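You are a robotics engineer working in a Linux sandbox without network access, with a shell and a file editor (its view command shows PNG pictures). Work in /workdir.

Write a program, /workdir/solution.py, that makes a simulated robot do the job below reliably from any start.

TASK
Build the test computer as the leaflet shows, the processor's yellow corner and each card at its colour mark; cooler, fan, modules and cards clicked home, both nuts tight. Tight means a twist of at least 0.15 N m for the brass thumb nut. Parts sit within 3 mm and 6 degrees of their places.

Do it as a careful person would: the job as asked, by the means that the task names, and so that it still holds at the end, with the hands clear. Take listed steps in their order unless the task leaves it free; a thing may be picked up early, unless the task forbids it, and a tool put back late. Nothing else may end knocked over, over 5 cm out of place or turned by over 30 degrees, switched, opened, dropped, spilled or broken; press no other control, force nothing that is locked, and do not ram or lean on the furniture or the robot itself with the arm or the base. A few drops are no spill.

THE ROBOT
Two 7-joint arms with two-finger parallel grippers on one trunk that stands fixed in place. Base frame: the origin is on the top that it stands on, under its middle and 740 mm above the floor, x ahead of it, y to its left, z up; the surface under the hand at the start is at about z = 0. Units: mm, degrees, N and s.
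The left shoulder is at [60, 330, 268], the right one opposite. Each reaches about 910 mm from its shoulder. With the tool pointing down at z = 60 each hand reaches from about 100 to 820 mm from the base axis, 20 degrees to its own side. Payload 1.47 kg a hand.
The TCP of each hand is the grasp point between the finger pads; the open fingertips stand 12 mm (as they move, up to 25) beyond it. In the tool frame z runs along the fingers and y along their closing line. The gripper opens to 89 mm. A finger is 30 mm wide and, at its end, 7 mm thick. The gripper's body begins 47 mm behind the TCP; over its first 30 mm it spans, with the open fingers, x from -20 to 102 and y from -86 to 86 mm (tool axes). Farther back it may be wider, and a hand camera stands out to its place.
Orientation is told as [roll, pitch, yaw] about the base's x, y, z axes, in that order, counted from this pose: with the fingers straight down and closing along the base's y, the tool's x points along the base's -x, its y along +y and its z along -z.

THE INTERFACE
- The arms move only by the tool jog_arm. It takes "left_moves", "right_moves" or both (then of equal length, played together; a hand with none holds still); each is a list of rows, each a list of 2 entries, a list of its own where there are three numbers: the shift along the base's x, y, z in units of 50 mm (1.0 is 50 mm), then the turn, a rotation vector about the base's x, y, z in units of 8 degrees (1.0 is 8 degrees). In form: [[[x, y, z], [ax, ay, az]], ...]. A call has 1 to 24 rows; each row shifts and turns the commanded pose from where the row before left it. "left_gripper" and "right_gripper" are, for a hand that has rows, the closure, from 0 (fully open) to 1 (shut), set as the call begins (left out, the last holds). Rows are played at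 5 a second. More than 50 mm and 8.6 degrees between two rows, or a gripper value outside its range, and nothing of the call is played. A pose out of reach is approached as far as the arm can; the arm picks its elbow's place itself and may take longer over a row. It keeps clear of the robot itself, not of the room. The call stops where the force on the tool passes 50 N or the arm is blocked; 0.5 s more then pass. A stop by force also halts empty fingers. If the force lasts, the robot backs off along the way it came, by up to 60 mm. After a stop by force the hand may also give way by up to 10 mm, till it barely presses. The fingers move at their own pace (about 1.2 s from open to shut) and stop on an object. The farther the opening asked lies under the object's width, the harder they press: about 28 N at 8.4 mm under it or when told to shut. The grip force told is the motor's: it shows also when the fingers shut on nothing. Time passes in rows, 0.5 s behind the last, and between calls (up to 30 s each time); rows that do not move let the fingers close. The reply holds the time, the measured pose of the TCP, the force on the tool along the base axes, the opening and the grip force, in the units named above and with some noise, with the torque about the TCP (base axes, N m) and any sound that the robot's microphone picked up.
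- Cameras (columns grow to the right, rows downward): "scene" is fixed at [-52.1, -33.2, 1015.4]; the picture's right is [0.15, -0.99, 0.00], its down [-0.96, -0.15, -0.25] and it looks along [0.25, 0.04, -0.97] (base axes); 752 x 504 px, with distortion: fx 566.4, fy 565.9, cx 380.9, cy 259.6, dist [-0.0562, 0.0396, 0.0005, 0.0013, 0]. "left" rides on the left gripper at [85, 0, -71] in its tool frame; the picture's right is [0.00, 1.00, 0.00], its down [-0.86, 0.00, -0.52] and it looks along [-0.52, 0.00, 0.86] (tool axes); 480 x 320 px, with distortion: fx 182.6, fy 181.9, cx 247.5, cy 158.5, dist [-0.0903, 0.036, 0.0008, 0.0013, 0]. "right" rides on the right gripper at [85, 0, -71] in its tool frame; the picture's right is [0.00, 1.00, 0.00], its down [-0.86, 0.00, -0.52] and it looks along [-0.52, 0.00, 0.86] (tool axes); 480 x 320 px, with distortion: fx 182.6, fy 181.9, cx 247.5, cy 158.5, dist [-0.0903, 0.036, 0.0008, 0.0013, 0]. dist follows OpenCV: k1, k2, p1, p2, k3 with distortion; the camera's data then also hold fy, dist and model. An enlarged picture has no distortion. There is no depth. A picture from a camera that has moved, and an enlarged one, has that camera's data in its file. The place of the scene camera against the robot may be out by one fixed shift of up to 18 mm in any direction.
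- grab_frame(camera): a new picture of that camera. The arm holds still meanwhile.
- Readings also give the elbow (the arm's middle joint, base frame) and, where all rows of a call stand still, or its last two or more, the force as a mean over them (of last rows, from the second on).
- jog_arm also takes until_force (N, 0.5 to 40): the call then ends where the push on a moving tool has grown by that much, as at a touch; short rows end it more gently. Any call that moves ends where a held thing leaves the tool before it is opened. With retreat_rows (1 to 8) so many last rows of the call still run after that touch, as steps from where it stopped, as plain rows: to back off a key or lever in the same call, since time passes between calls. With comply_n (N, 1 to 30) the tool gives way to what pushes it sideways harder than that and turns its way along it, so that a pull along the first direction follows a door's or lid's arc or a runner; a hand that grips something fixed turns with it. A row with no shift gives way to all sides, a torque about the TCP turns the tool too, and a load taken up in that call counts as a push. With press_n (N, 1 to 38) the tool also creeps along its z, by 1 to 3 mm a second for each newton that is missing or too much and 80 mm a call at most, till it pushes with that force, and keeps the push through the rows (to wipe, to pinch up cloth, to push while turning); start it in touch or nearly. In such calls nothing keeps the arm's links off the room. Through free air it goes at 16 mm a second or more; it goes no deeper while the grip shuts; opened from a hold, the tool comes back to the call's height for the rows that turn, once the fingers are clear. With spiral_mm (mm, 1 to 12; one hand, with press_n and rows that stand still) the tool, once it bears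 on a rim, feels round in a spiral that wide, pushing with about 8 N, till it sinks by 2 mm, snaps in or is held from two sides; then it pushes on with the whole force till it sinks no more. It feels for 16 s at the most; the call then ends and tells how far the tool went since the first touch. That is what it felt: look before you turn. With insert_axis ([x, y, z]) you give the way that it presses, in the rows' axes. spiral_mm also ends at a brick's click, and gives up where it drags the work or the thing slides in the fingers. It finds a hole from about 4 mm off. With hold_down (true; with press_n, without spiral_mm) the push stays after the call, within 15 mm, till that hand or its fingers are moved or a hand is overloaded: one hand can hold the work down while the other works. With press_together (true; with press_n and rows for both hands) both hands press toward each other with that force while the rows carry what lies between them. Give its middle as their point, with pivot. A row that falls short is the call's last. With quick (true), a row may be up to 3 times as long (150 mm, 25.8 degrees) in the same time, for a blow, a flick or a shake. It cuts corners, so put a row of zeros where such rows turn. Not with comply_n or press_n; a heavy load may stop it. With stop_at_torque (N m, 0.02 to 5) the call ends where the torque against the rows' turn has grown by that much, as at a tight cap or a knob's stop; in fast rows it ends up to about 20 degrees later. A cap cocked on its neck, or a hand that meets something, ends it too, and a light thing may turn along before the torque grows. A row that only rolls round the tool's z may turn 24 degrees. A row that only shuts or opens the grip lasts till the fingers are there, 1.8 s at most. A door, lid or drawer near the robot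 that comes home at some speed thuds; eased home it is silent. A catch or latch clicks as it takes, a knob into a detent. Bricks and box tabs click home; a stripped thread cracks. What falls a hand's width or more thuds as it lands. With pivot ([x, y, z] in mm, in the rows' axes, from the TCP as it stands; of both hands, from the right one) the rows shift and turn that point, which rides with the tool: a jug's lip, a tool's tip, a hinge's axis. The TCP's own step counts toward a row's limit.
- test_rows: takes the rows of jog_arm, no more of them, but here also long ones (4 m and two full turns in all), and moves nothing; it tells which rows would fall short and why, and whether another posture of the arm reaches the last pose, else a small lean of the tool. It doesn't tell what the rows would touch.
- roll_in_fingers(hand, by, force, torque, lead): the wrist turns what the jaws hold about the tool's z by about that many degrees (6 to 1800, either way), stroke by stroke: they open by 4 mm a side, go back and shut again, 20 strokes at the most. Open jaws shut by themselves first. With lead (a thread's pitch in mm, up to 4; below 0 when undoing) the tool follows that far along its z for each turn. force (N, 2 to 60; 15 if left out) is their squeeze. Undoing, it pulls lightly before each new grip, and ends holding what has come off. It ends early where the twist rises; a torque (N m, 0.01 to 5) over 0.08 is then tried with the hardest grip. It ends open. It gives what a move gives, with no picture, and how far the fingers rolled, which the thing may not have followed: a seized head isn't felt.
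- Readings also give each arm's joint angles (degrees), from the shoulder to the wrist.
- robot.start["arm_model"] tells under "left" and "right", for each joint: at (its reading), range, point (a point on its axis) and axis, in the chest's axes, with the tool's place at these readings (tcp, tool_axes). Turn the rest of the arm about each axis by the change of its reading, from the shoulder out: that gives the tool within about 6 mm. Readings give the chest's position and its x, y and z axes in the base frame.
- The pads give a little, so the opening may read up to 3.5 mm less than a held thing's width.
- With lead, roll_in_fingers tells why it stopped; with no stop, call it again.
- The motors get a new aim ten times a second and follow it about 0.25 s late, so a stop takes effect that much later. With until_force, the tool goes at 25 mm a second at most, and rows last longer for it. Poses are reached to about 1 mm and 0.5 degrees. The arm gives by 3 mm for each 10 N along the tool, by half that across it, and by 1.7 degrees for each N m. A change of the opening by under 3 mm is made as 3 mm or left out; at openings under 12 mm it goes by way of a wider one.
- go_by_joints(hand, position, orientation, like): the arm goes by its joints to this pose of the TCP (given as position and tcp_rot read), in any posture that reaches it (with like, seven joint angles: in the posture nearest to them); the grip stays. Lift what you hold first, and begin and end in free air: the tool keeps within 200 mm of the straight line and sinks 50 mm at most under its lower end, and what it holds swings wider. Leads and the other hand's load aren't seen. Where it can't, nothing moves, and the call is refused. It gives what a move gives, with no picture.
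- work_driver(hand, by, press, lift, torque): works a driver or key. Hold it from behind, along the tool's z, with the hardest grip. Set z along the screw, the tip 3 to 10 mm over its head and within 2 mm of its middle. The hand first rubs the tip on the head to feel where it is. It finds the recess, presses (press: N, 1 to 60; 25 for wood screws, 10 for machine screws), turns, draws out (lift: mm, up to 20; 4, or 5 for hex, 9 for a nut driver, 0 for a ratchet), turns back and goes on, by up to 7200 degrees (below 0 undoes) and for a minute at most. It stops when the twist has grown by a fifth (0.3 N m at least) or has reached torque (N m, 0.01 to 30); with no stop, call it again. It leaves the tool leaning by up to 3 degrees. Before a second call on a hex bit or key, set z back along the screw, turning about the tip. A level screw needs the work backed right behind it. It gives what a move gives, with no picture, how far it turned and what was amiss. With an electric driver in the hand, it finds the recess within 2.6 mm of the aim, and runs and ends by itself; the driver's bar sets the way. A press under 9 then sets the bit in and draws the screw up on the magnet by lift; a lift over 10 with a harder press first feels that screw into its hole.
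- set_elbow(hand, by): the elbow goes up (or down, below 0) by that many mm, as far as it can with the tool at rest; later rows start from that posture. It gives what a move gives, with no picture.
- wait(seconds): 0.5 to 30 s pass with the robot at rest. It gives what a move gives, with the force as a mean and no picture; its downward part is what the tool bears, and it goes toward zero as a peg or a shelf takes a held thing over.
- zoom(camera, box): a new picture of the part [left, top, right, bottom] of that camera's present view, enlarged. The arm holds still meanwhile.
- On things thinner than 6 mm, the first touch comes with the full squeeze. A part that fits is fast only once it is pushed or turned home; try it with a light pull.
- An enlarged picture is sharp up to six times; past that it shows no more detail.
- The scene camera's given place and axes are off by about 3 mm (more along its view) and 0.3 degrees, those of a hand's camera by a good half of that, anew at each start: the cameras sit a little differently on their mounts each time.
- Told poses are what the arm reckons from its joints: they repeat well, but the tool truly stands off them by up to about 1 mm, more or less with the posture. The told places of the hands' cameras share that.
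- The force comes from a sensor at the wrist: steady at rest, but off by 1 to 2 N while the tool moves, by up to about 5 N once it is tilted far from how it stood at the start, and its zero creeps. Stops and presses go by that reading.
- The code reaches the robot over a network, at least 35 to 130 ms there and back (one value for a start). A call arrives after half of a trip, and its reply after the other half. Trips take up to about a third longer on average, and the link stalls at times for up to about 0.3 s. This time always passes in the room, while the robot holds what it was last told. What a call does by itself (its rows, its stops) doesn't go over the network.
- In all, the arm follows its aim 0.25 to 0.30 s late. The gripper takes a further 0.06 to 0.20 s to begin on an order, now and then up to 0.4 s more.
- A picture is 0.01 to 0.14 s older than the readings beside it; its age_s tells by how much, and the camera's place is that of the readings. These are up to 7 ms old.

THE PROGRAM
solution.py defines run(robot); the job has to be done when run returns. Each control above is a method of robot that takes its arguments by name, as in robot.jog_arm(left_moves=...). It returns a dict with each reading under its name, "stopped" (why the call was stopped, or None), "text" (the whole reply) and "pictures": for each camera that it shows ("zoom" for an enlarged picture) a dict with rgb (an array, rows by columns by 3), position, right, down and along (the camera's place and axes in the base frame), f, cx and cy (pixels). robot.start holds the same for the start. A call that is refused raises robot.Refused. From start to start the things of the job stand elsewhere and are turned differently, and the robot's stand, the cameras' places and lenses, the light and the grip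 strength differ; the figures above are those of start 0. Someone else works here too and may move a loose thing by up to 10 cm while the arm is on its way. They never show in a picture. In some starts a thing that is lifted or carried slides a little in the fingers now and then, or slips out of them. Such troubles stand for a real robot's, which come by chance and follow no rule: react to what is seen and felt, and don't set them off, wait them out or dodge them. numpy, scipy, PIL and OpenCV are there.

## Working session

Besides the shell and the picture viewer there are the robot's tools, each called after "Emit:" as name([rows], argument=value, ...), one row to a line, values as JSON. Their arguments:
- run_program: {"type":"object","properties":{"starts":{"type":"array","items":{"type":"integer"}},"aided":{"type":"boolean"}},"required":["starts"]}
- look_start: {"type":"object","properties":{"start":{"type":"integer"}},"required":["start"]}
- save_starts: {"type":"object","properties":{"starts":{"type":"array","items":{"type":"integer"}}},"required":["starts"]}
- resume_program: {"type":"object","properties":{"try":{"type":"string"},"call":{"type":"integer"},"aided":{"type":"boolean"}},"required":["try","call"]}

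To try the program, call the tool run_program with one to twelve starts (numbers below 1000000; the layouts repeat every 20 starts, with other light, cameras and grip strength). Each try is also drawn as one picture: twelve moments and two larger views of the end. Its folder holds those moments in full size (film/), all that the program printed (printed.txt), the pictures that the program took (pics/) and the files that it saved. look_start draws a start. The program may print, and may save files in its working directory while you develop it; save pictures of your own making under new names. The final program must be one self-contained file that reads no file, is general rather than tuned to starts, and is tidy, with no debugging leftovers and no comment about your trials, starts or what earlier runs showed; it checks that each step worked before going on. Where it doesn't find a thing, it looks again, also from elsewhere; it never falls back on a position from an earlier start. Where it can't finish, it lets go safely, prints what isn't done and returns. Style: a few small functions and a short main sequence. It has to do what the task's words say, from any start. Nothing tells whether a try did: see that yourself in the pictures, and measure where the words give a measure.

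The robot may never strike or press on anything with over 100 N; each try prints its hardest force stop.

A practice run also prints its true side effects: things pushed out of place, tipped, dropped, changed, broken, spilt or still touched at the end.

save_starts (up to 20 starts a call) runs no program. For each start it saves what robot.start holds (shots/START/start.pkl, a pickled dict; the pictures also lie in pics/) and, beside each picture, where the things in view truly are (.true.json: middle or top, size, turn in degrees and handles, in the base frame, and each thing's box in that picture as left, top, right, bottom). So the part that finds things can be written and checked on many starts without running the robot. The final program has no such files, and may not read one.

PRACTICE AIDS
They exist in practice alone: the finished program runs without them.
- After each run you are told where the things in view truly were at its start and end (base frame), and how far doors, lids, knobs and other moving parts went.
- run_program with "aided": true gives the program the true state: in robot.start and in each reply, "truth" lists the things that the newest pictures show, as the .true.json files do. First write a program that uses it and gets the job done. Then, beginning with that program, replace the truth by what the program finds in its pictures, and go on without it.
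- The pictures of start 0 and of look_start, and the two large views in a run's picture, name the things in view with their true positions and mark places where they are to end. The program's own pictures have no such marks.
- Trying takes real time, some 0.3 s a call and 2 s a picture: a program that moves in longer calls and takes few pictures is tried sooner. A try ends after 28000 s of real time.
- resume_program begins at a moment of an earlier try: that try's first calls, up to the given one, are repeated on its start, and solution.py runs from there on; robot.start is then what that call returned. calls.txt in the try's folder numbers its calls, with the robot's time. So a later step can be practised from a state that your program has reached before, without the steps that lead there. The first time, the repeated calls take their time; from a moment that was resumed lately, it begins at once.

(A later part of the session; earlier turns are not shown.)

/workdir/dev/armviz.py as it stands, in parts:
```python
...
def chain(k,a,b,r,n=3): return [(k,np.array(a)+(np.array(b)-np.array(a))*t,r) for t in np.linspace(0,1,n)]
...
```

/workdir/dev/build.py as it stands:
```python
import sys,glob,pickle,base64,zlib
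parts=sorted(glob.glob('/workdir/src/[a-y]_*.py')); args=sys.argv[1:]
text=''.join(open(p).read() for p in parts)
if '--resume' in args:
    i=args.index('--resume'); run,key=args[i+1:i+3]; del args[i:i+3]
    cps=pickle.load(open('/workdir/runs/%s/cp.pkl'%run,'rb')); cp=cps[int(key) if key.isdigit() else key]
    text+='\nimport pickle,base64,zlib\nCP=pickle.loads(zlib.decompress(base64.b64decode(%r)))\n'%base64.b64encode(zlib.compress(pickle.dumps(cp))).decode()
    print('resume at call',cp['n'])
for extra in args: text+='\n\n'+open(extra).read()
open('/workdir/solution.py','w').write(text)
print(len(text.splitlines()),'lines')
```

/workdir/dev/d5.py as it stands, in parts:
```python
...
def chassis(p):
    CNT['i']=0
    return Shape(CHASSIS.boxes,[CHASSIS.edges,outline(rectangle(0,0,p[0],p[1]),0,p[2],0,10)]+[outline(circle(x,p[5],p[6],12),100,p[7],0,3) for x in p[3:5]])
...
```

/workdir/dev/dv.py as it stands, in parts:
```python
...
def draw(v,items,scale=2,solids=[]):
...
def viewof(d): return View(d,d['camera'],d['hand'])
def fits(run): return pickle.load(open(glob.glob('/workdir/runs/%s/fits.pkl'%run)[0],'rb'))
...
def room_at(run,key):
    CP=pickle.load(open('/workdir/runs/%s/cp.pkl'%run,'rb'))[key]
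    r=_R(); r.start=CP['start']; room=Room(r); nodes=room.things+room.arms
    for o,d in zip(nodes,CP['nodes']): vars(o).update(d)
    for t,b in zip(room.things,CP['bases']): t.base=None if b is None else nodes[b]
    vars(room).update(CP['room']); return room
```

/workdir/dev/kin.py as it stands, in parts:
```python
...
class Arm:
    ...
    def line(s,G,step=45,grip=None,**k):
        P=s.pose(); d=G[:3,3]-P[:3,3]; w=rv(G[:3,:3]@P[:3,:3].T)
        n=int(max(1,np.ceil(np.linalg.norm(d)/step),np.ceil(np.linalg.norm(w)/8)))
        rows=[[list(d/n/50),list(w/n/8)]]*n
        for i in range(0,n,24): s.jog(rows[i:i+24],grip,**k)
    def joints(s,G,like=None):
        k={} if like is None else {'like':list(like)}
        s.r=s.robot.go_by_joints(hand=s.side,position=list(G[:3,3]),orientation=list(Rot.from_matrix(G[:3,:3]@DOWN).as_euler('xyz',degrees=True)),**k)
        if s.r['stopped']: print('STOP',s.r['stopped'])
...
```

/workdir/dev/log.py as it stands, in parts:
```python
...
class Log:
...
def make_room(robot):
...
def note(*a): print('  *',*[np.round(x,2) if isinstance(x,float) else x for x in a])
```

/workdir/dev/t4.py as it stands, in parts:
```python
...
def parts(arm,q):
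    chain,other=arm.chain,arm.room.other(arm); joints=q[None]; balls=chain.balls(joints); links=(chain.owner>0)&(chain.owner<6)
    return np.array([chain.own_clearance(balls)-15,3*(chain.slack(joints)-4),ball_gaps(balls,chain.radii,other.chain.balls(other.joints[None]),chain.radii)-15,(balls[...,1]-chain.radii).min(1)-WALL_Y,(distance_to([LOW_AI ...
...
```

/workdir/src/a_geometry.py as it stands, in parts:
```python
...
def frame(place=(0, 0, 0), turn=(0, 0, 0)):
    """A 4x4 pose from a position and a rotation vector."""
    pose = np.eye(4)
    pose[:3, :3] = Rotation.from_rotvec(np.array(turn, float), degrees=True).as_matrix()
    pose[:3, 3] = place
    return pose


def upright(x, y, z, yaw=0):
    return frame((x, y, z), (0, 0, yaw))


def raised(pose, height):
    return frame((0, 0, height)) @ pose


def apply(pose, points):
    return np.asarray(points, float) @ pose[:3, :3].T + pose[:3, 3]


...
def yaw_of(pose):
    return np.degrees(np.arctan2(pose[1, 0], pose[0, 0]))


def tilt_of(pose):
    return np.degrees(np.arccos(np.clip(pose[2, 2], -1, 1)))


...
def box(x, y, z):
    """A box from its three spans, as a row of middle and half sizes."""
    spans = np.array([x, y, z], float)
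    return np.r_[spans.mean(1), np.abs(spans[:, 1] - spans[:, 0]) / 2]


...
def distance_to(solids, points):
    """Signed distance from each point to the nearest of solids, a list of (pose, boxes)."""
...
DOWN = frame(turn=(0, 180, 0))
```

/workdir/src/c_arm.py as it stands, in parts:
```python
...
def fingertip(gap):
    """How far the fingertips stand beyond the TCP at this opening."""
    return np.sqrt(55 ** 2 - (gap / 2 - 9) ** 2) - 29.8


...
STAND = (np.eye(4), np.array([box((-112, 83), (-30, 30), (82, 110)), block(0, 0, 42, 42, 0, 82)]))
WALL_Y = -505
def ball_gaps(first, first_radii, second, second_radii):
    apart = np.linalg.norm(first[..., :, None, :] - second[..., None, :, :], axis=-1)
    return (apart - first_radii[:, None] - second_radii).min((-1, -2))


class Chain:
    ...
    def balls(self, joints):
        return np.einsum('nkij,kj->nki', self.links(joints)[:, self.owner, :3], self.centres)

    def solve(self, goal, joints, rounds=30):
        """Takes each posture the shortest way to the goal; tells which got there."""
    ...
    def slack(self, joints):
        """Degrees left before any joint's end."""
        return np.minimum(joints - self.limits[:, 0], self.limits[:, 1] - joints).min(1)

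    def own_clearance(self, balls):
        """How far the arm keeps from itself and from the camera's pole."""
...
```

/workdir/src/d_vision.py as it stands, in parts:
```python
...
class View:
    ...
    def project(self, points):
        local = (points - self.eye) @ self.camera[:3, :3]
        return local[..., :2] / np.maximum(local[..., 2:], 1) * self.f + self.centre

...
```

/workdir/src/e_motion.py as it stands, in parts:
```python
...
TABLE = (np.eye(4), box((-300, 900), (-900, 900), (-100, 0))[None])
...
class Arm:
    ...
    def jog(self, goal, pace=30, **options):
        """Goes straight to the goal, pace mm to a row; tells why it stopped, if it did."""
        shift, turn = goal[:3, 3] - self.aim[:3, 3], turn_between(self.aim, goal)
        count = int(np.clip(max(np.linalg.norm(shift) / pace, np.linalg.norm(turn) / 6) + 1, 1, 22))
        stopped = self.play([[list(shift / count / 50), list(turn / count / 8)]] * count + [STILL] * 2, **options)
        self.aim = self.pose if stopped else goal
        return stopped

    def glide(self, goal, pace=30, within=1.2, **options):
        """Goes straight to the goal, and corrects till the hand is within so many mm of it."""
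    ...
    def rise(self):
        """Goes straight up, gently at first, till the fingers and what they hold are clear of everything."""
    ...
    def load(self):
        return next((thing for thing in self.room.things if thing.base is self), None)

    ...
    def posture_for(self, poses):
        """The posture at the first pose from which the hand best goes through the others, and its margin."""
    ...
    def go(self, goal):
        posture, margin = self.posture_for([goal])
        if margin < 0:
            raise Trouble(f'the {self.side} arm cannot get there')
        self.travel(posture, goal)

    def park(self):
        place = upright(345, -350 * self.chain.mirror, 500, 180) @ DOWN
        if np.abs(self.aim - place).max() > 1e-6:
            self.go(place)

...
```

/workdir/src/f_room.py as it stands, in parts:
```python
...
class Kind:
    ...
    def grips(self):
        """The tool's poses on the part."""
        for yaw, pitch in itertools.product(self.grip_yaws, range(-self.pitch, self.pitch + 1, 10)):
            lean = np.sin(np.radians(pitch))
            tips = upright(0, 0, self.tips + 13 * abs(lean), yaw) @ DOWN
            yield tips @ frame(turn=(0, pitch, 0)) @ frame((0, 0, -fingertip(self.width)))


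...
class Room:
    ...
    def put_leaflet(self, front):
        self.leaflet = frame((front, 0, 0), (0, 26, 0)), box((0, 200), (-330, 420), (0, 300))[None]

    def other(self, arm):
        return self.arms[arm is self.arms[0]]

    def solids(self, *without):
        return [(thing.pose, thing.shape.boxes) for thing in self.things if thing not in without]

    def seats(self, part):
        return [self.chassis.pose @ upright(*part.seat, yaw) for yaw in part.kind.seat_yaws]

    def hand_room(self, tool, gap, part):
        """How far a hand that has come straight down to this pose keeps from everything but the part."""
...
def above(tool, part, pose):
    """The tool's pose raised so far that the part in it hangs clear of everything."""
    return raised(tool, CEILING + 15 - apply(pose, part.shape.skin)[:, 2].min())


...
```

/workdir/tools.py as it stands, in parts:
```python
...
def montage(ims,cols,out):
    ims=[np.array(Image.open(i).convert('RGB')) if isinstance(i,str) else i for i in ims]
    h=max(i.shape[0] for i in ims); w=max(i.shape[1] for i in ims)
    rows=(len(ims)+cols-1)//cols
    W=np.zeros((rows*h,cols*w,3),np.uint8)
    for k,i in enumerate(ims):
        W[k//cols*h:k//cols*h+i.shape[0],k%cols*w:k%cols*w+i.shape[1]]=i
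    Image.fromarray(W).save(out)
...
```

Emit:
resume_program(try="030_start44", call=372, aided=true)

```text
start 44: the program ran to its end; ended at 580 s after 11 calls; force stops 0; side effects: pc nut is still touched; picture: runs/031_start44/film.png
truly, at the start (base frame, mm): test computer chassis middle [232.0, 54.0, 59.0], turned -171.0 degrees; processor middle [319.0, -198.0, 22.0], turned -90.0 degrees; clamp bar middle [367.0, 224.0, 23.0], turned 2.0 degrees; processor cooler middle [400.0, -144.0, 28.0], turned -78.0 degrees; cooler fan middle [320.0, -270.0, 20.0], turned -90.0 degrees; regulator module middle [388.0, -323.0, 33.0], turned -90.0 degrees; memory module middle [264.0, -223.0, 28.0], turned -90.0 degrees; memory module middle [232.0, -223.0, 28.0], turned -90.0 degrees; video card middle [363.0, 361.0, 52.0], turned -88.0 degrees; sound card middle [365.0, 316.0, 52.0], turned -88.0 degrees; modem card middle [366.0, 271.0, 52.0], turned -88.0 degrees; brass thumb nut middle [298.0, -330.0, 18.0], turned 90.0 degrees; computer leaflet middle [627.0, 48.0, 133.0], turned -88.0 degrees; chip holder middle [330.0, -258.0, 14.0], turned -90.0 degrees; card holder middle [368.0, 294.0, 14.0], turned -88.0 degrees
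truly, at the end (base frame, mm): test computer chassis middle [232.0, 54.0, 62.0], turned -171.0 degrees; processor middle [181.0, 20.0, 28.0], turned -171.0 degrees; clamp bar middle [293.0, -27.0, 106.0], turned -171.0 degrees; processor cooler middle [400.0, -144.0, 28.0], turned -78.0 degrees; cooler fan middle [320.0, -270.0, 20.0], turned -90.0 degrees; regulator module middle [388.0, -322.0, 33.0], turned -90.0 degrees; memory module middle [153.0, 103.0, 34.0], turned -171.0 degrees; memory module middle [150.0, 127.0, 34.0], turned -171.0 degrees; video card middle [324.0, 42.0, 64.0], turned -171.0 degrees; sound card middle [283.0, 35.0, 64.0], turned -171.0 degrees; modem card middle [243.0, 28.0, 62.0], turned -171.0 degrees; brass thumb nut middle [206.0, -325.0, 11.0], turned -93.0 degrees; brass thumb nut middle [363.0, -16.0, 125.0], turned 85.0 degrees; computer leaflet middle [627.0, 48.0, 133.0], turned -88.0 degrees; chip holder middle [330.0, -258.0, 14.0], turned -90.0 degrees; card holder middle [368.0, 294.0, 14.0], turned -88.0 degrees
                                                                                                                                                                                                                                                                                                                                                                                                                                                                                                                                                                                                                                                                                                                                                                                                                                                                                                                                                                                                                                                                                                                                                                                                                                                                                                                                                                       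                                                                                                                                                                                                                                                                                                                                                                                                                                                                                                                                                                                                                                                                                                                                                                                                                                                                                                                                                                                                                                                                                                                                                                                                                           .
```

```bash
cd /workdir && cut -c1-200 runs/$(ls runs | tail -1)/printed.txt | head -20
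```

```text
  #1 557s jog r  p[367.6, -15.6, 149.3] r[-0.3, -0.1, 129.0] F[-2.2, -2.3, 5.8] g23.2/28  
  #2 560s jog r  p[368.0, -15.8, 149.0] r[-0.2, 0.0, 129.0] F[-2.1, -2.5, 6.2] g23.2/28  
  #3 562s jog r  p[368.2, -15.9, 148.7] r[-0.4, -0.1, 129.0] F[-2.8, -3.1, 10.7] g23.2/28  
  #4 565s jog r  p[368.3, -16.0, 148.6] r[-0.4, 0.0, 128.9] F[-1.8, -3.5, 9.1] g23.2/28  
  #5 566s jog r  p[368.4, -15.9, 148.4] r[-0.4, 0.0, 128.9] F[-3.1, -5.4, 14.2] g23.2/28  
  #6 568s jog r  p[368.6, -15.8, 147.0] r[-0.3, 0.0, 129.0] F[-4.9, -7.3, 17.6] g22.9/28  
  #7 570s jog r  p[368.4, -15.9, 146.9] r[-0.4, 0.0, 128.9] F[-2.4, -4.6, 11.2] g22.9/28  
  #8 574s jog r  p[365.2, -16.0, 140.6] r[-0.1, 0.6, 9.4] F[-5.0, -1.5, 0.2] g22.9/28  
  #9 576s jog r  p[365.2, -15.9, 140.6] r[-0.3, 0.6, 9.4] F[-1.9, 1.7, -12.7] g22.9/28  
  #10 578s jog r  p[364.2, -15.7, 142.7] r[-0.4, 0.8, 9.5] F[-5.5, 1.9, -17.6] g22.9/28  
  #11 580s jog r  p[363.9, -15.7, 147.9] r[-0.4, 0.8, 9.5] F[-4.7, 1.4, -17.5] g22.9/28  
                                                                                                                                                                                                        
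```

```bash
cd /workdir
cat > dev/t6.py <<'E'
from dv import *
room=room_at(sys.argv[1],int(sys.argv[2])); part=room.parts[int(sys.argv[2])]
print('part',part.pose[:3,3],round(yaw_of(part.pose)),'seat',room.seats(part)[0][:3,3],round(yaw_of(room.seats(part)[0])),'leaflet',room.leaflet[0][0,3])
def why(arm,poses):
    p,m=arm.posture_for(poses)
    if p is None or m<-900: return 'unreach'
    j=p[None]; worst=(99,'')
    for n,pose in enumerate(poses):
        j,_=arm.chain.solve(pose,j,10); c=arm.chain; b=c.balls(j); links=(c.owner>0)&(c.owner<6); o=room.other(arm)
        T={'own':c.own_clearance(b)[0]-15,'J%d'%(1+np.minimum(j-c.limits[:,0],c.limits[:,1]-j).argmin()):3*(c.slack(j)[0]-4),'other':ball_gaps(b,c.radii,o.chain.balls(o.joints[None]),c.radii)[0]-15,'wall':(b[0,:,1]-c.radii).min()-WALL_Y,'bent':2*min(j[0,3]-35,j[0,5]-15)}
        for nm,s in zip(('table','stand','leaf','chas'),[TABLE,STAND,room.leaflet]+room.solids()[:1]): T[nm]=(distance_to([s],b[:,links])-c.radii[links]).min()-10
        k=min(T,key=T.get); worst=min(worst,(T[k],k+str(n)))
    return '%.0f %s'%worst
for grip in list(part.kind.grips())[::int(sys.argv[3]) if len(sys.argv)>3 else 1]:
    out=[]
    for pose in (part.pose, *room.seats(part)[:2]):
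        tool=pose@grip
        out.append('| %5.1f '%room.hand_room(tool,part.kind.width+10,part)+' '.join('%-11s'%why(arm,[above(tool,part,pose),raised(tool,50),tool]) for arm in room.arms))
    print('%4d %3d'%(round(yaw_of(grip@DOWN)),round(tilt_of(grip@DOWN)*np.sign(-grip[2,0]))),*out)
E
python3 dev/t6.py 030_start40 11 2; python3 dev/t6.py 030_start41 5;  python3 dev/t6.py 030_start44 3
```

```text
part [ 203.  -327.    10.5] 90 seat [208.03 -35.91 105.83] 180 leaflet 417.0
   0   0 |   6.5 -48 own2    -14 other2  |  11.0 43 wall1    62 bent2    |   6.3 43 wall1    62 bent2   
  60   0 |   6.5 -48 own2    -14 other2  |   6.2 35 wall1    62 bent2    |   6.2 35 wall1    40 J72     
 120   0 |   6.5 -48 own2    -14 other2  |   6.2 43 wall1    43 J72      |   6.2 43 wall1    62 bent2   
 180   0 |   6.5 -48 own2    -16 J70     |  11.0 43 wall1    62 bent2    |   6.3 43 wall1    62 bent2   
-120   0 |   6.5 -50 own0    -19 other0  |   6.2 48 J71      62 bent2    |   6.2 43 wall1    62 bent2   
 -60   0 |   6.5 -48 own2    -14 other2  |   6.2 43 wall1    62 bent2    |   6.2 43 wall1    62 bent2   
part [ 187.  -170.    43.3] -180 seat [298.52  32.37  48.18] -87 leaflet 417.0
  90  30 |  15.5 47 wall0    unreach     | -16.8 37 bent2    47 bent2    |  -4.1 51 leaf2    51 leaf2   
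  90  20 |  15.9 36 own2     10 bent2    | -25.8 30 bent1    36 bent2    | -13.9 81 bent2    75 bent2   
  90  10 |  16.4 16 J42      26 other0   | -26.9 24 bent2    21 bent2    | -23.7 59 bent2    53 bent2   
  90   0 |  16.9 -7 own2     18 other0   | -25.3 39 bent2    34 bent2    | -25.3 39 bent2    34 bent2   
  90 -10 |  16.4 -24 J42     7 other0    | -23.7 59 bent2    53 bent2    | -26.9 24 bent2    20 bent2   
  90 -20 |  15.9 -41 J42     -8 J70      | -13.9 79 J72      73 J72      | -25.8 30 bent1    36 bent2   
  90 -30 |  15.5 -61 J42     -16 other2  |  -4.1 51 leaf2    51 leaf2    | -16.8 37 bent2    47 bent2   
 -90  30 |  15.5 -61 J42     -16 other2  |  -4.1 51 leaf2    51 leaf2    | -16.8 37 bent2    47 bent2   
 -90  20 |  15.9 -41 J42     -2 other0   | -13.9 81 bent2    75 bent2    | -25.8 30 bent1    36 bent2   
 -90  10 |  16.4 -24 J42     7 other0    | -23.7 59 bent2    53 bent2    | -26.9 24 bent2    21 bent2   
 -90   0 |  16.9 -7 own2     18 other0   | -25.3 39 bent2    34 bent2    | -25.3 39 bent2    34 bent2   
 -90 -10 |  16.4 16 J42      26 other0   | -26.9 24 bent2    20 bent2    | -23.7 59 bent2    53 bent2   
 -90 -20 |  15.9 36 own2     10 bent2    | -25.8 30 bent1    36 bent2    | -13.9 79 J72      73 J72     
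 -90 -30 |  15.5 43 J72      unreach     | -16.8 37 bent2    47 bent2    |  -4.1 51 leaf2    51 leaf2   
part [ 388. -328.   54.] -90 seat [115.36  10.36  58.63] -171 leaflet 481.2545348886472
  90  30 |  20.6 unreach     33 other2   |  -6.9 -5 other2   unreach    
  90  20 |  21.1 unreach     -1 other0   | -10.2 7 own2      1 bent2    
  90  10 |  21.5 24 bent2    unreach     | -10.7 6 own2      6 own2     
  90   0 |  22.1 42 bent2    unreach     | -10.0 6 own2      6 own2     
  90 -10 |  21.5 -3 J72      unreach     |  -8.6 8 own2      8 own2     
  90 -20 |  21.1 -26 J72     unreach     |  -7.1 6 wall0     -26 J72    
  90 -30 |  20.6 -14 J70     unreach     |  -5.7 -34 wall0   -16 J70    
 -90  30 | -10.2 29 leaf2    unreach     |  -5.7 -34 wall0   18 own2    
 -90  20 |   6.9 49 wall0    unreach     |  -7.1 7 wall0     13 own2    
 -90  10 |  21.5 49 wall0    unreach     |  -8.6 9 own2      9 own2     
 -90   0 |  22.1 36 bent2    unreach     | -10.0 6 own2      6 own2     
 -90 -10 |  21.5 24 bent2    unreach     | -10.7 6 own2      6 own2     
 -90 -20 |  21.1 unreach     -1 other0   | -10.2 8 own2      1 bent2    
 -90 -30 |  20.6 unreach     34 other2   |  -6.9 -5 other2   unreach    
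```

```bash
cd /workdir && python3 - <<'E'
import sys; sys.path.insert(0,'dev')
from dv import *
def wire(im,v,pose,b,s=2,col=(255,255,0)):
    C=np.array(list(itertools.product((-1,1),repeat=3)))
    U=(v.project(apply(pose,b[:3]+C*b[3:]))+.5)*s-.5
    for i,j in itertools.combinations(range(8),2):
        if np.abs(C[i]-C[j]).sum()==2: cv2.line(im,tuple(U[i].round().astype(int).tolist()),tuple(U[j].round().astype(int).tolist()),col,1)
F=fits('030_start40'); ims=[]
for k in (10,11):
    for d in F[k]['views'][:1 if k==11 else 2]:
        v=viewof(d); im=draw(v,[],2); wire(im,v,np.eye(4),box((-20,75),(-28,28),(88,105))); ims.append(im); print(v.eye)
v=viewof(F[8]['views'][0]); im=draw(v,[],2)
v=viewof(fits('029_start40')[13]['views'][0]); im=draw(v,[],2); wire(im,v,np.eye(4),box((-20,75),(-28,28),(88,105))); ims.append(im); print(v.eye)
montage(ims,2,'v/a.png')
E
```

```text
[ 83.63 124.91 254.65]
[133.23 125.01 253.95]
[106.83 125.61 144.95]
[258.04   7.24 255.28]
```

View /workdir/v/a.png

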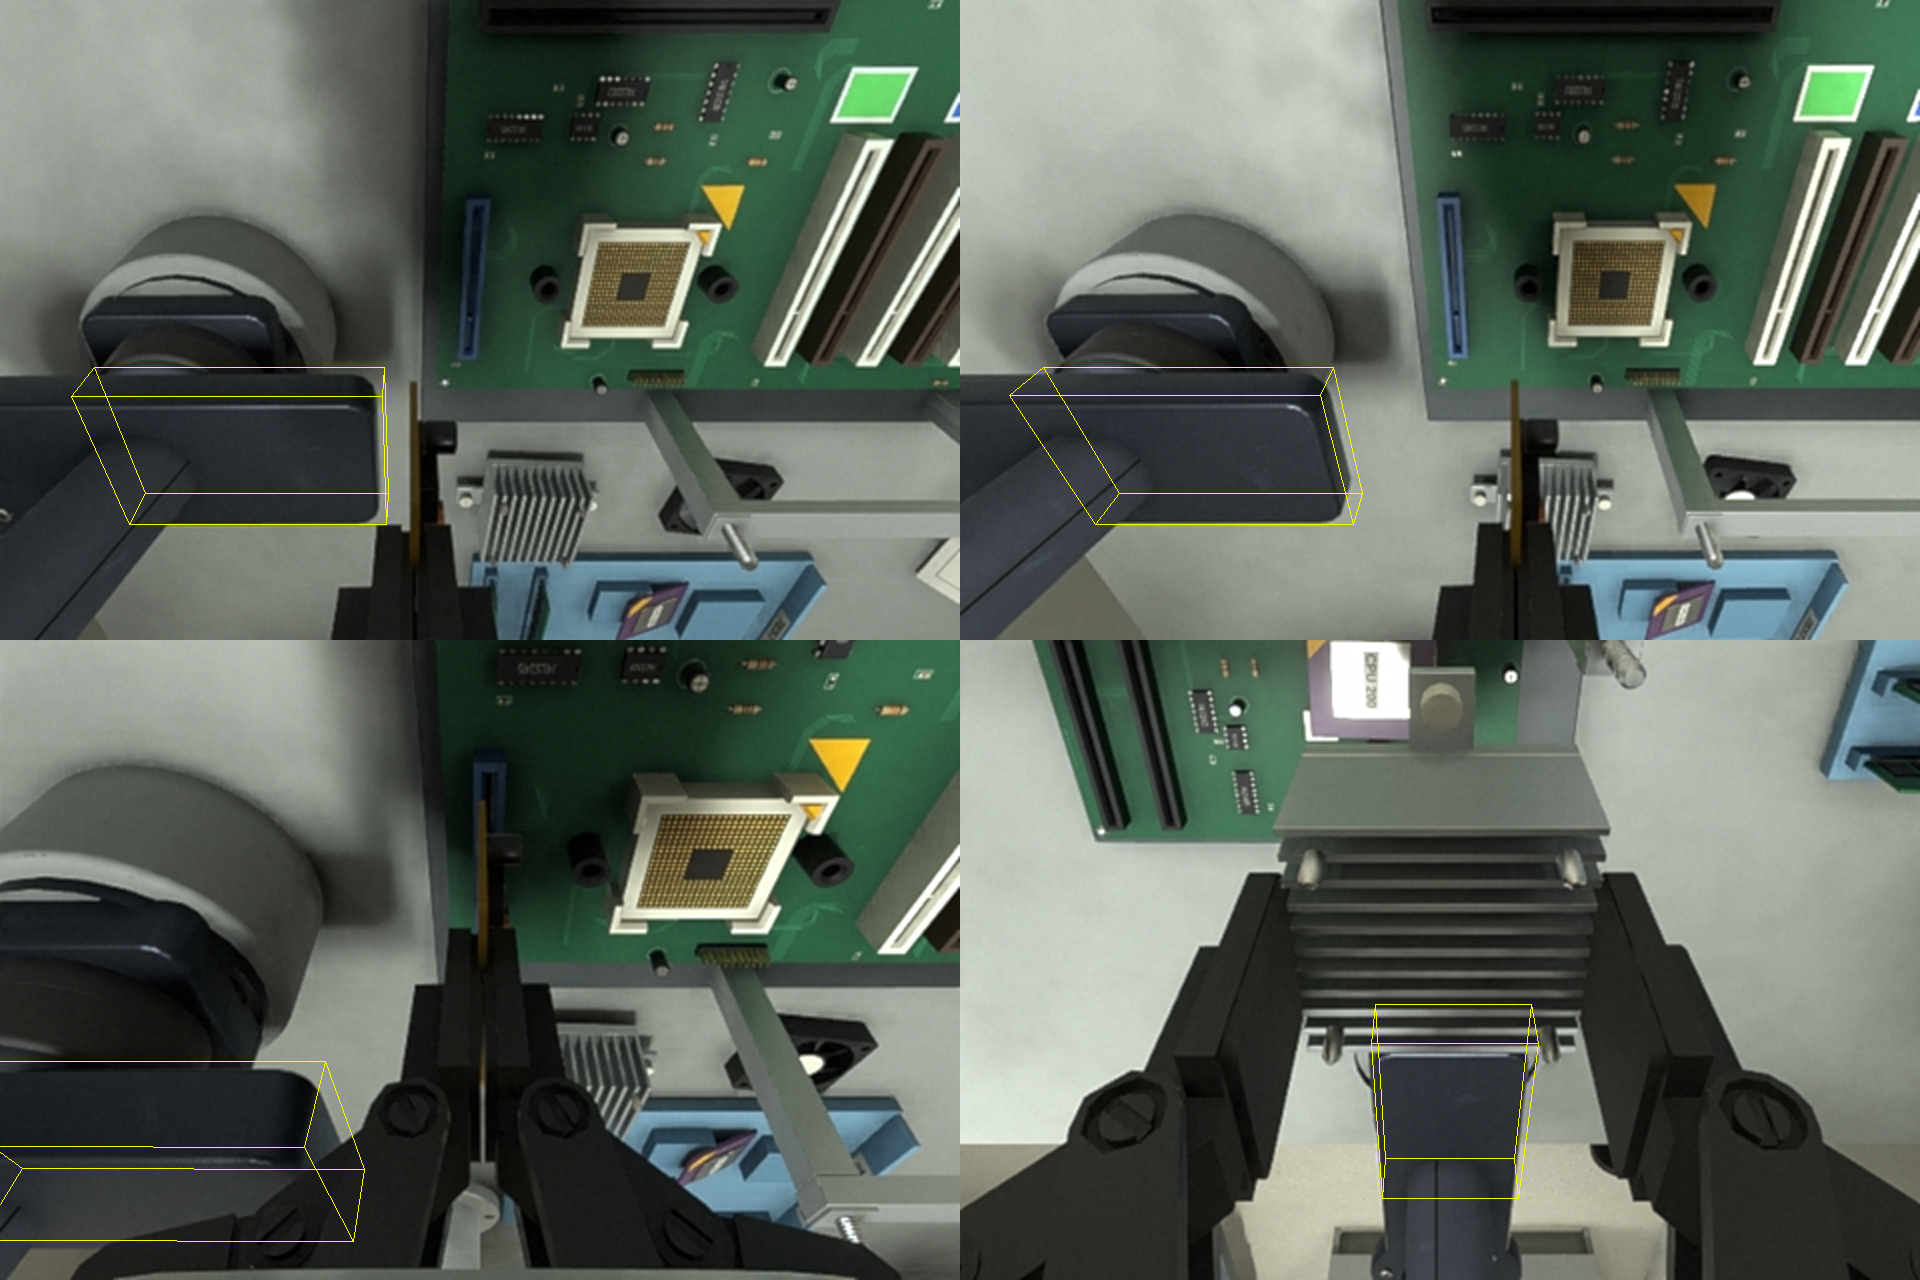

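```bash
cd /workdir && cat >> dev/dv.py <<'E'
def data(run): return pickle.load(open('/workdir/runs/%s/data.pkl'%run,'rb'))
E
python3 - <<'E'
import sys; sys.path.insert(0,'dev')
from dv import *
ims=[]
for s in range(40,46):
    D=data('030_start%d'%s); W=[d['rgb'] for k,side,t,d in D['views'] if k=='start' and t=='wide']; ims+=W[::-1]
montage(ims,4,'v/a.png')
E
```

```text
(no output)
```

View /workdir/v/a.png

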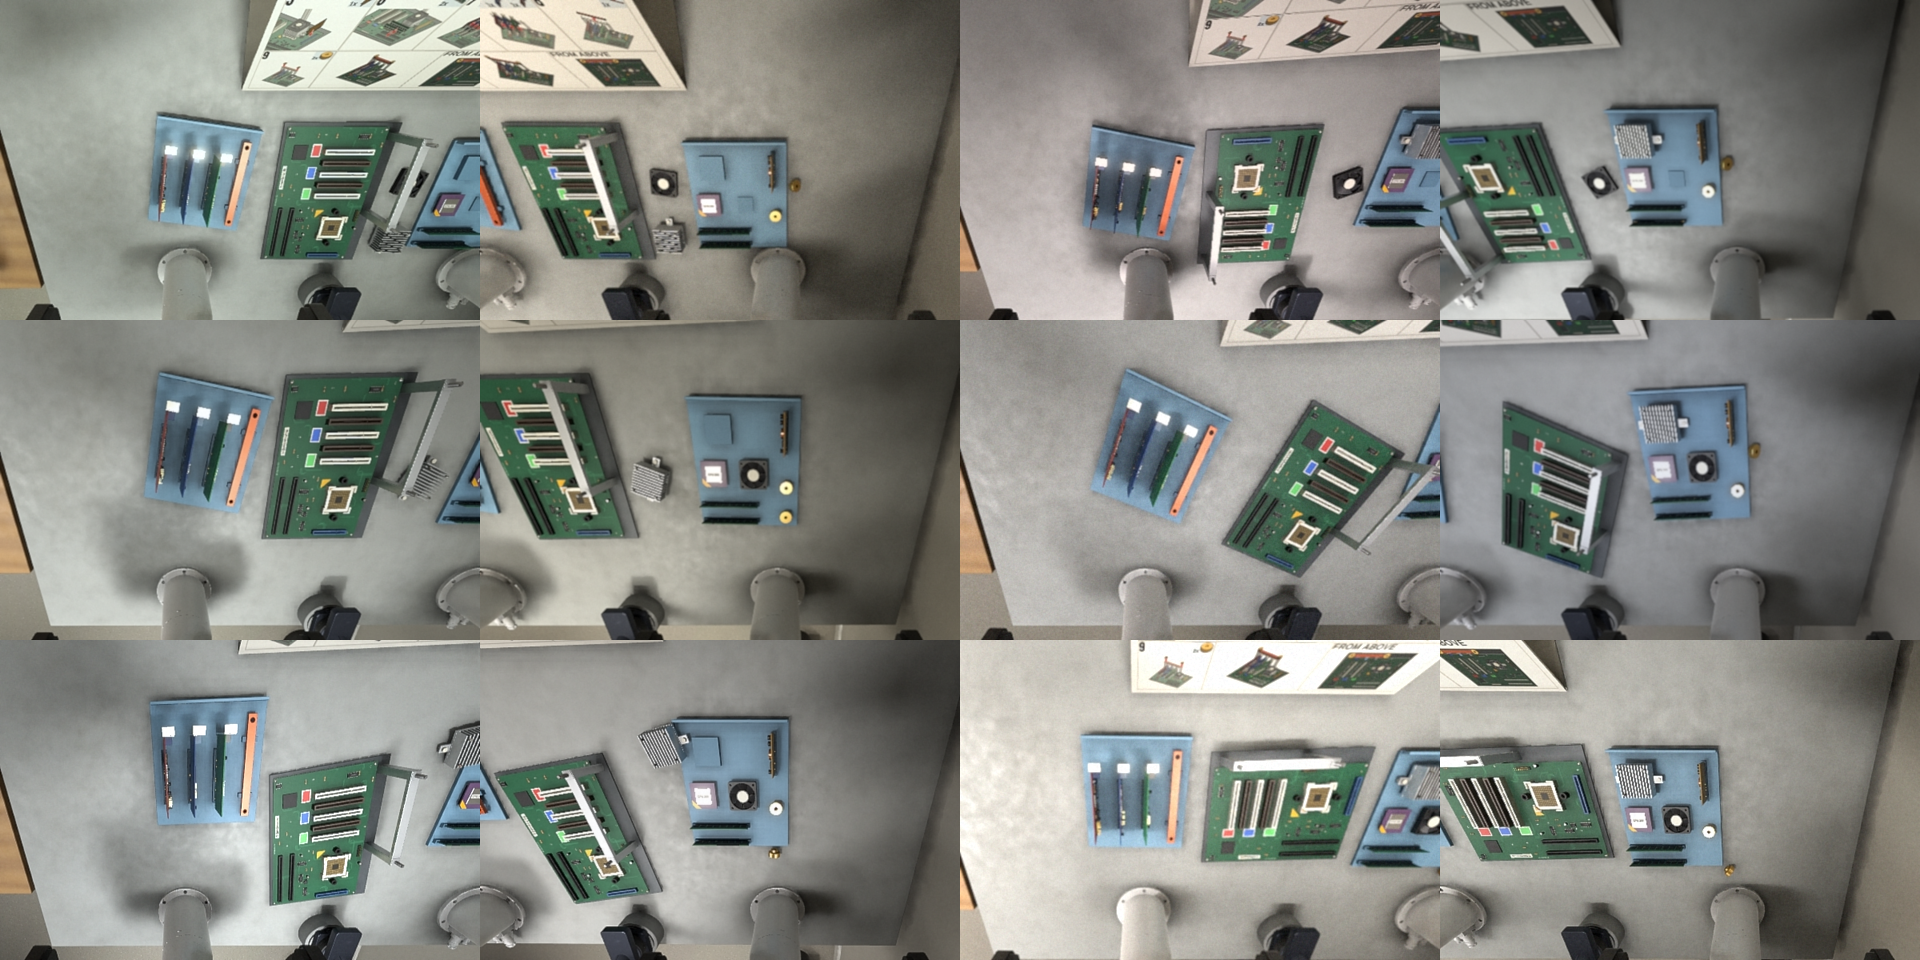

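```bash
cd /workdir && python3 - <<'E'
import sys; sys.path.insert(0,'dev')
from dv import *
ims=[]
for s in range(40,46):
    D=data('030_start%d'%s)
    for k,side,t,d in D['views']:
        if ('far' in t or 'near' in t) and (t[0]!='n' or k!='start' or any(a['tilt']>2 and np.linalg.norm(viewof(d).project(np.array(a['centre']))-(240,160))<50 for a in D['truth']['start'] if 'nut' in a['name'])):
            im=d['rgb'][40:280,120:360].copy(); cv2.putText(im,'%d %s %s %s'%(s,str(k)[:8],side[0],t),(2,12),0,.42,(255,255,0),1); ims.append(im)
print(len(ims)); montage(ims[:40],8,'v/a.png')
E
```

```text
35
```

View /workdir/v/a.png

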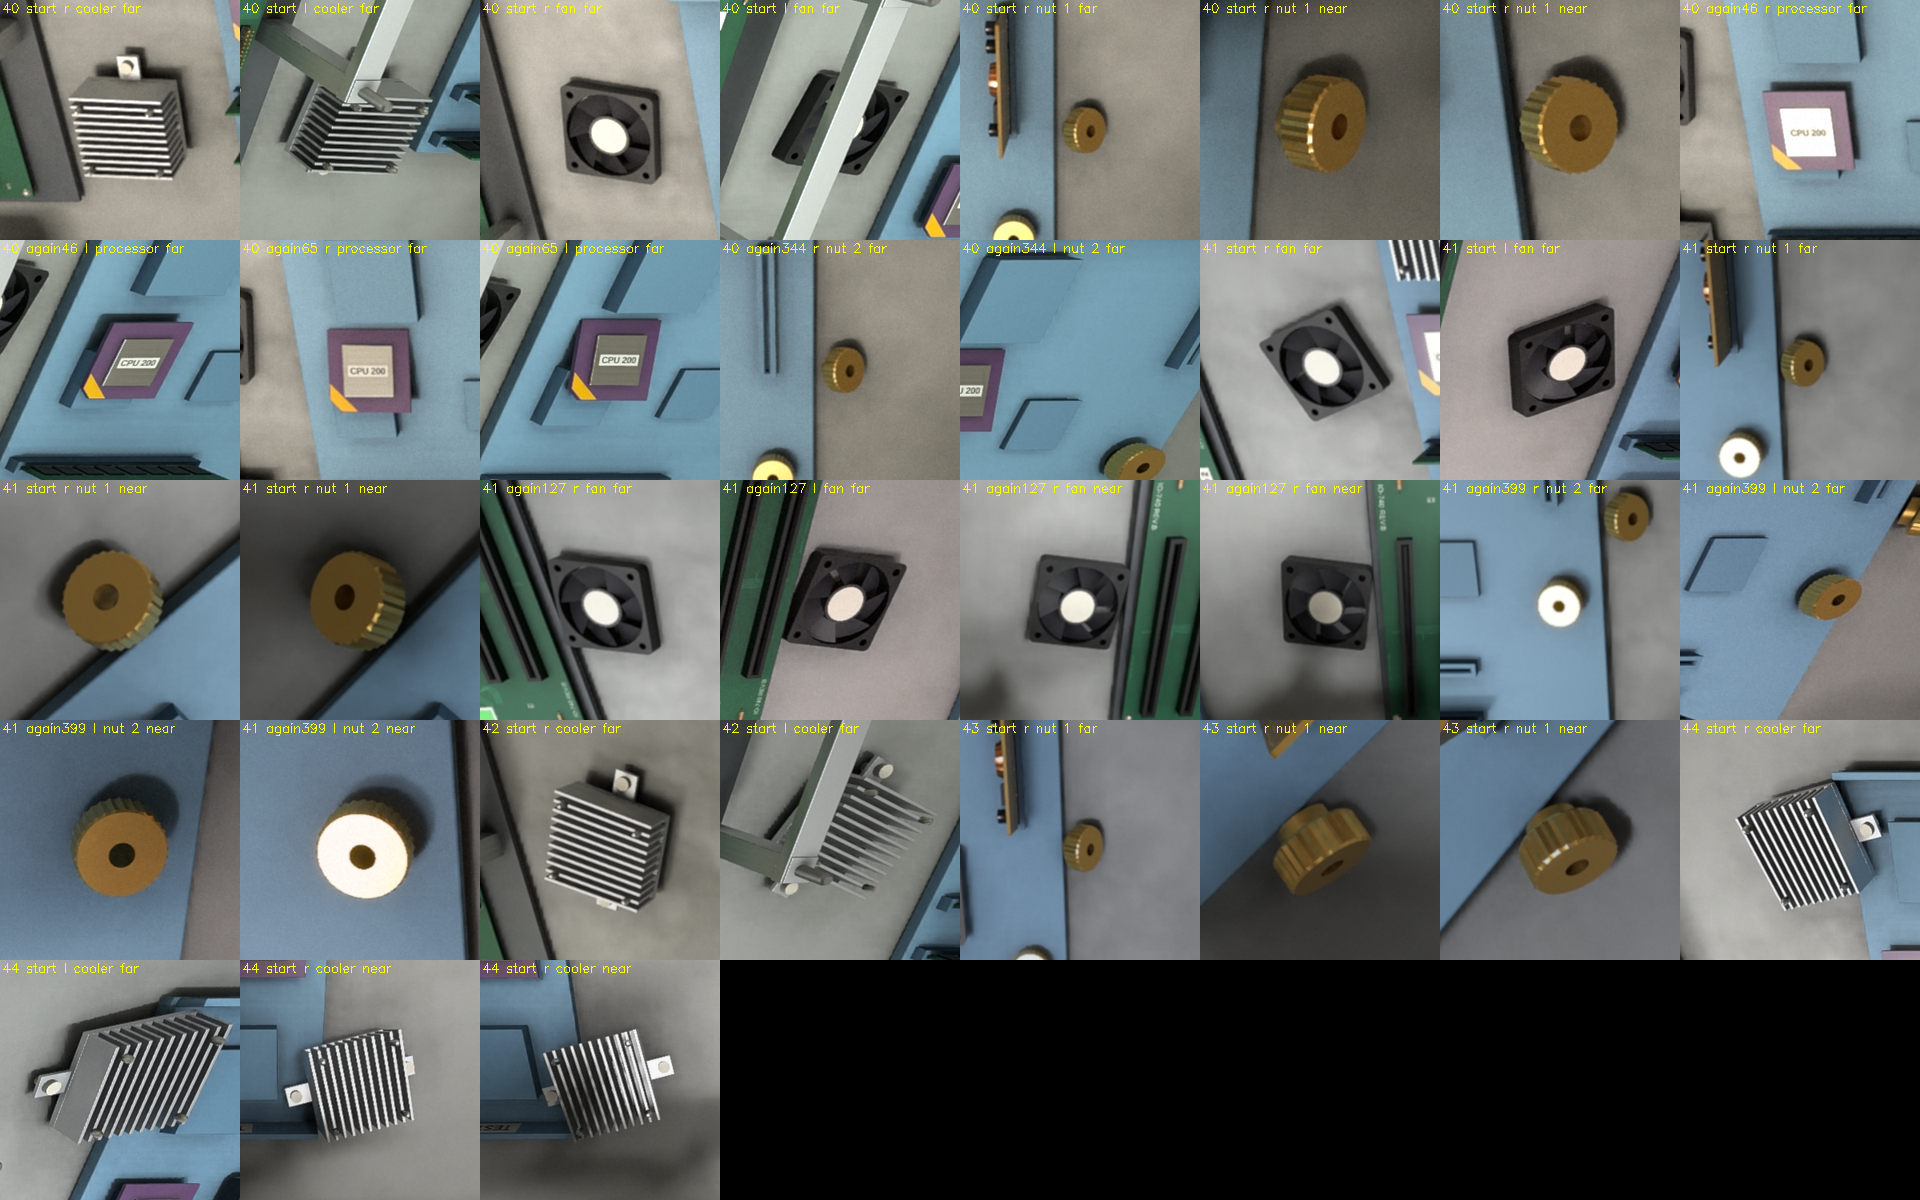

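```bash
cd /workdir && cat > dev/y2.py <<'E'
def run(robot):
    robot=Log(robot)
    room,_=make_room(robot); room.put_leaflet(600)
    for arm in room.arms: arm.park()
    arm=room.arms[0]
    for gap in (24,45):
        arm.grip(gap)
        for lean in ((0,15,30,45,-15,-30) if gap==24 else (0,)):
            tips=upright(450,-400,0,180)@DOWN@frame(turn=(0,lean,0))
            tool=tips@frame((0,0,-fingertip(arm.gap)))
            arm.go(raised(tool,170))
            h=16*abs(np.sin(np.radians(lean)))
            arm.glide(raised(tool,h+4),until_force=3)
            f0=arm.force; out=[]
            for k in range(12):
                arm.jog(raised(arm.aim,-1.0)); t=arm.pose@frame((0,0,fingertip(arm.gap)))
                out.append((round(t[2,3],1),round((arm.force-f0)[2],1)))
                if out[-1][1]>4: break
            note('gap',arm.gap,'lean',lean,'cam z',round((arm.pose@arm.mount)[2,3]),'box',round(h,1),[(float(a),float(b)) for a,b in out[-4:]])
            arm.rise()
    print(' '*3000+'.')
E
python3 dev/build.py dev/log.py dev/y2.py
```

```text
1066 lines
```

Emit:
run_program(starts=[45], aided=true)

```text
start 45: the program ran to its end; ended at 148 s after 75 calls; force stops 0; side effects: none; picture: runs/032_start45/film.png
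truly, at the start (base frame, mm): test computer chassis middle [292.0, 73.0, 59.0], turned -88.0 degrees; processor middle [275.0, -145.0, 22.0], turned -90.0 degrees; clamp bar middle [313.0, 280.0, 23.0], turned -1.0 degrees; processor cooler middle [347.0, -160.0, 35.0], turned -90.0 degrees; cooler fan middle [275.0, -217.0, 20.0], turned -90.0 degrees; regulator module middle [343.0, -270.0, 33.0], turned -90.0 degrees; memory module middle [220.0, -170.0, 28.0], turned -90.0 degrees; memory module middle [188.0, -170.0, 28.0], turned -90.0 degrees; video card middle [315.0, 416.0, 52.0], turned -91.0 degrees; sound card middle [314.0, 371.0, 52.0], turned -91.0 degrees; modem card middle [314.0, 326.0, 52.0], turned -91.0 degrees; brass thumb nut middle [253.0, -277.0, 18.0], turned 90.0 degrees; chip holder middle [285.0, -205.0, 14.0], turned -90.0 degrees; computer leaflet middle [572.0, 146.0, 133.0], turned -90.0 degrees; card holder middle [317.0, 350.0, 14.0], turned -91.0 degrees
truly, at the end (base frame, mm): test computer chassis middle [292.0, 73.0, 59.0], turned -88.0 degrees; processor middle [275.0, -145.0, 22.0], turned -90.0 degrees; clamp bar middle [313.0, 280.0, 23.0], turned -1.0 degrees; processor cooler middle [347.0, -160.0, 35.0], turned -90.0 degrees; cooler fan middle [275.0, -217.0, 20.0], turned -90.0 degrees; regulator module middle [343.0, -270.0, 33.0], turned -90.0 degrees; memory module middle [220.0, -170.0, 28.0], turned -90.0 degrees; memory module middle [188.0, -170.0, 28.0], turned -90.0 degrees; video card middle [315.0, 416.0, 52.0], turned -91.0 degrees; sound card middle [314.0, 371.0, 52.0], turned -91.0 degrees; modem card middle [314.0, 326.0, 52.0], turned -91.0 degrees; brass thumb nut middle [166.0, -312.0,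 11.0], turned 140.0 degrees; brass thumb nut middle [253.0, -277.0, 18.0], turned 90.0 degrees; chip holder middle [285.0, -205.0, 14.0], turned -90.0 degrees
                                                                                                                                                                                                                                                                                                                                                                                                                                                                                                                                                                                                                                                                                                                                                                                                                                                                                                                                                                                                                                                                                                                                                                                                                                                                                                                                                                                                                                                                                                                                                                                                                                                                                                                                                                                                                                                                                                                                                                                                                                                                                                                                                                                                                                                                                                                                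                                                                                                                                                                                                                                                                  .
```

```bash
cd /workdir && grep -v "^  #" runs/$(ls runs | tail -1)/printed.txt | cut -c1-200 | head -20
```

```text
  * gap 23.4 lean 0 cam z 97 box 0.0 [(1.5, 0.1), (1.1, 0.5), (1.1, 2.8), (1.0, 5.4)]
  * gap 23.4 lean 15 cam z 119 box 4.1 [(5.8, 0.1), (4.9, -0.2), (4.7, 2.8), (4.6, 6.5)]
  * gap 23.4 lean 30 cam z 133 box 8.0 [(9.1, 0.2), (8.3, 0.4), (8.2, 3.2), (8.2, 6.3)]
  * gap 24.1 lean 45 cam z 138 box 11.3 [(12.2, -0.2), (11.1, -0.2), (10.8, 3.1), (10.8, 8.6)]
  * gap 23.4 lean -15 cam z 75 box 4.1 [(6.1, 0.1), (5.0, 0.2), (4.6, 1.7), (4.6, 5.9)]
  * gap 23.4 lean -30 cam z 48 box 8.0 [(9.1, 0.0), (8.0, 0.4), (8.0, 2.7), (8.0, 5.7)]
  * gap 44.8 lean 0 cam z 95 box 0.0 [(2.2, -0.3), (1.0, 0.1), (0.9, 2.4), (0.9, 5.5)]
                                                                                                                                                                                                        
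```

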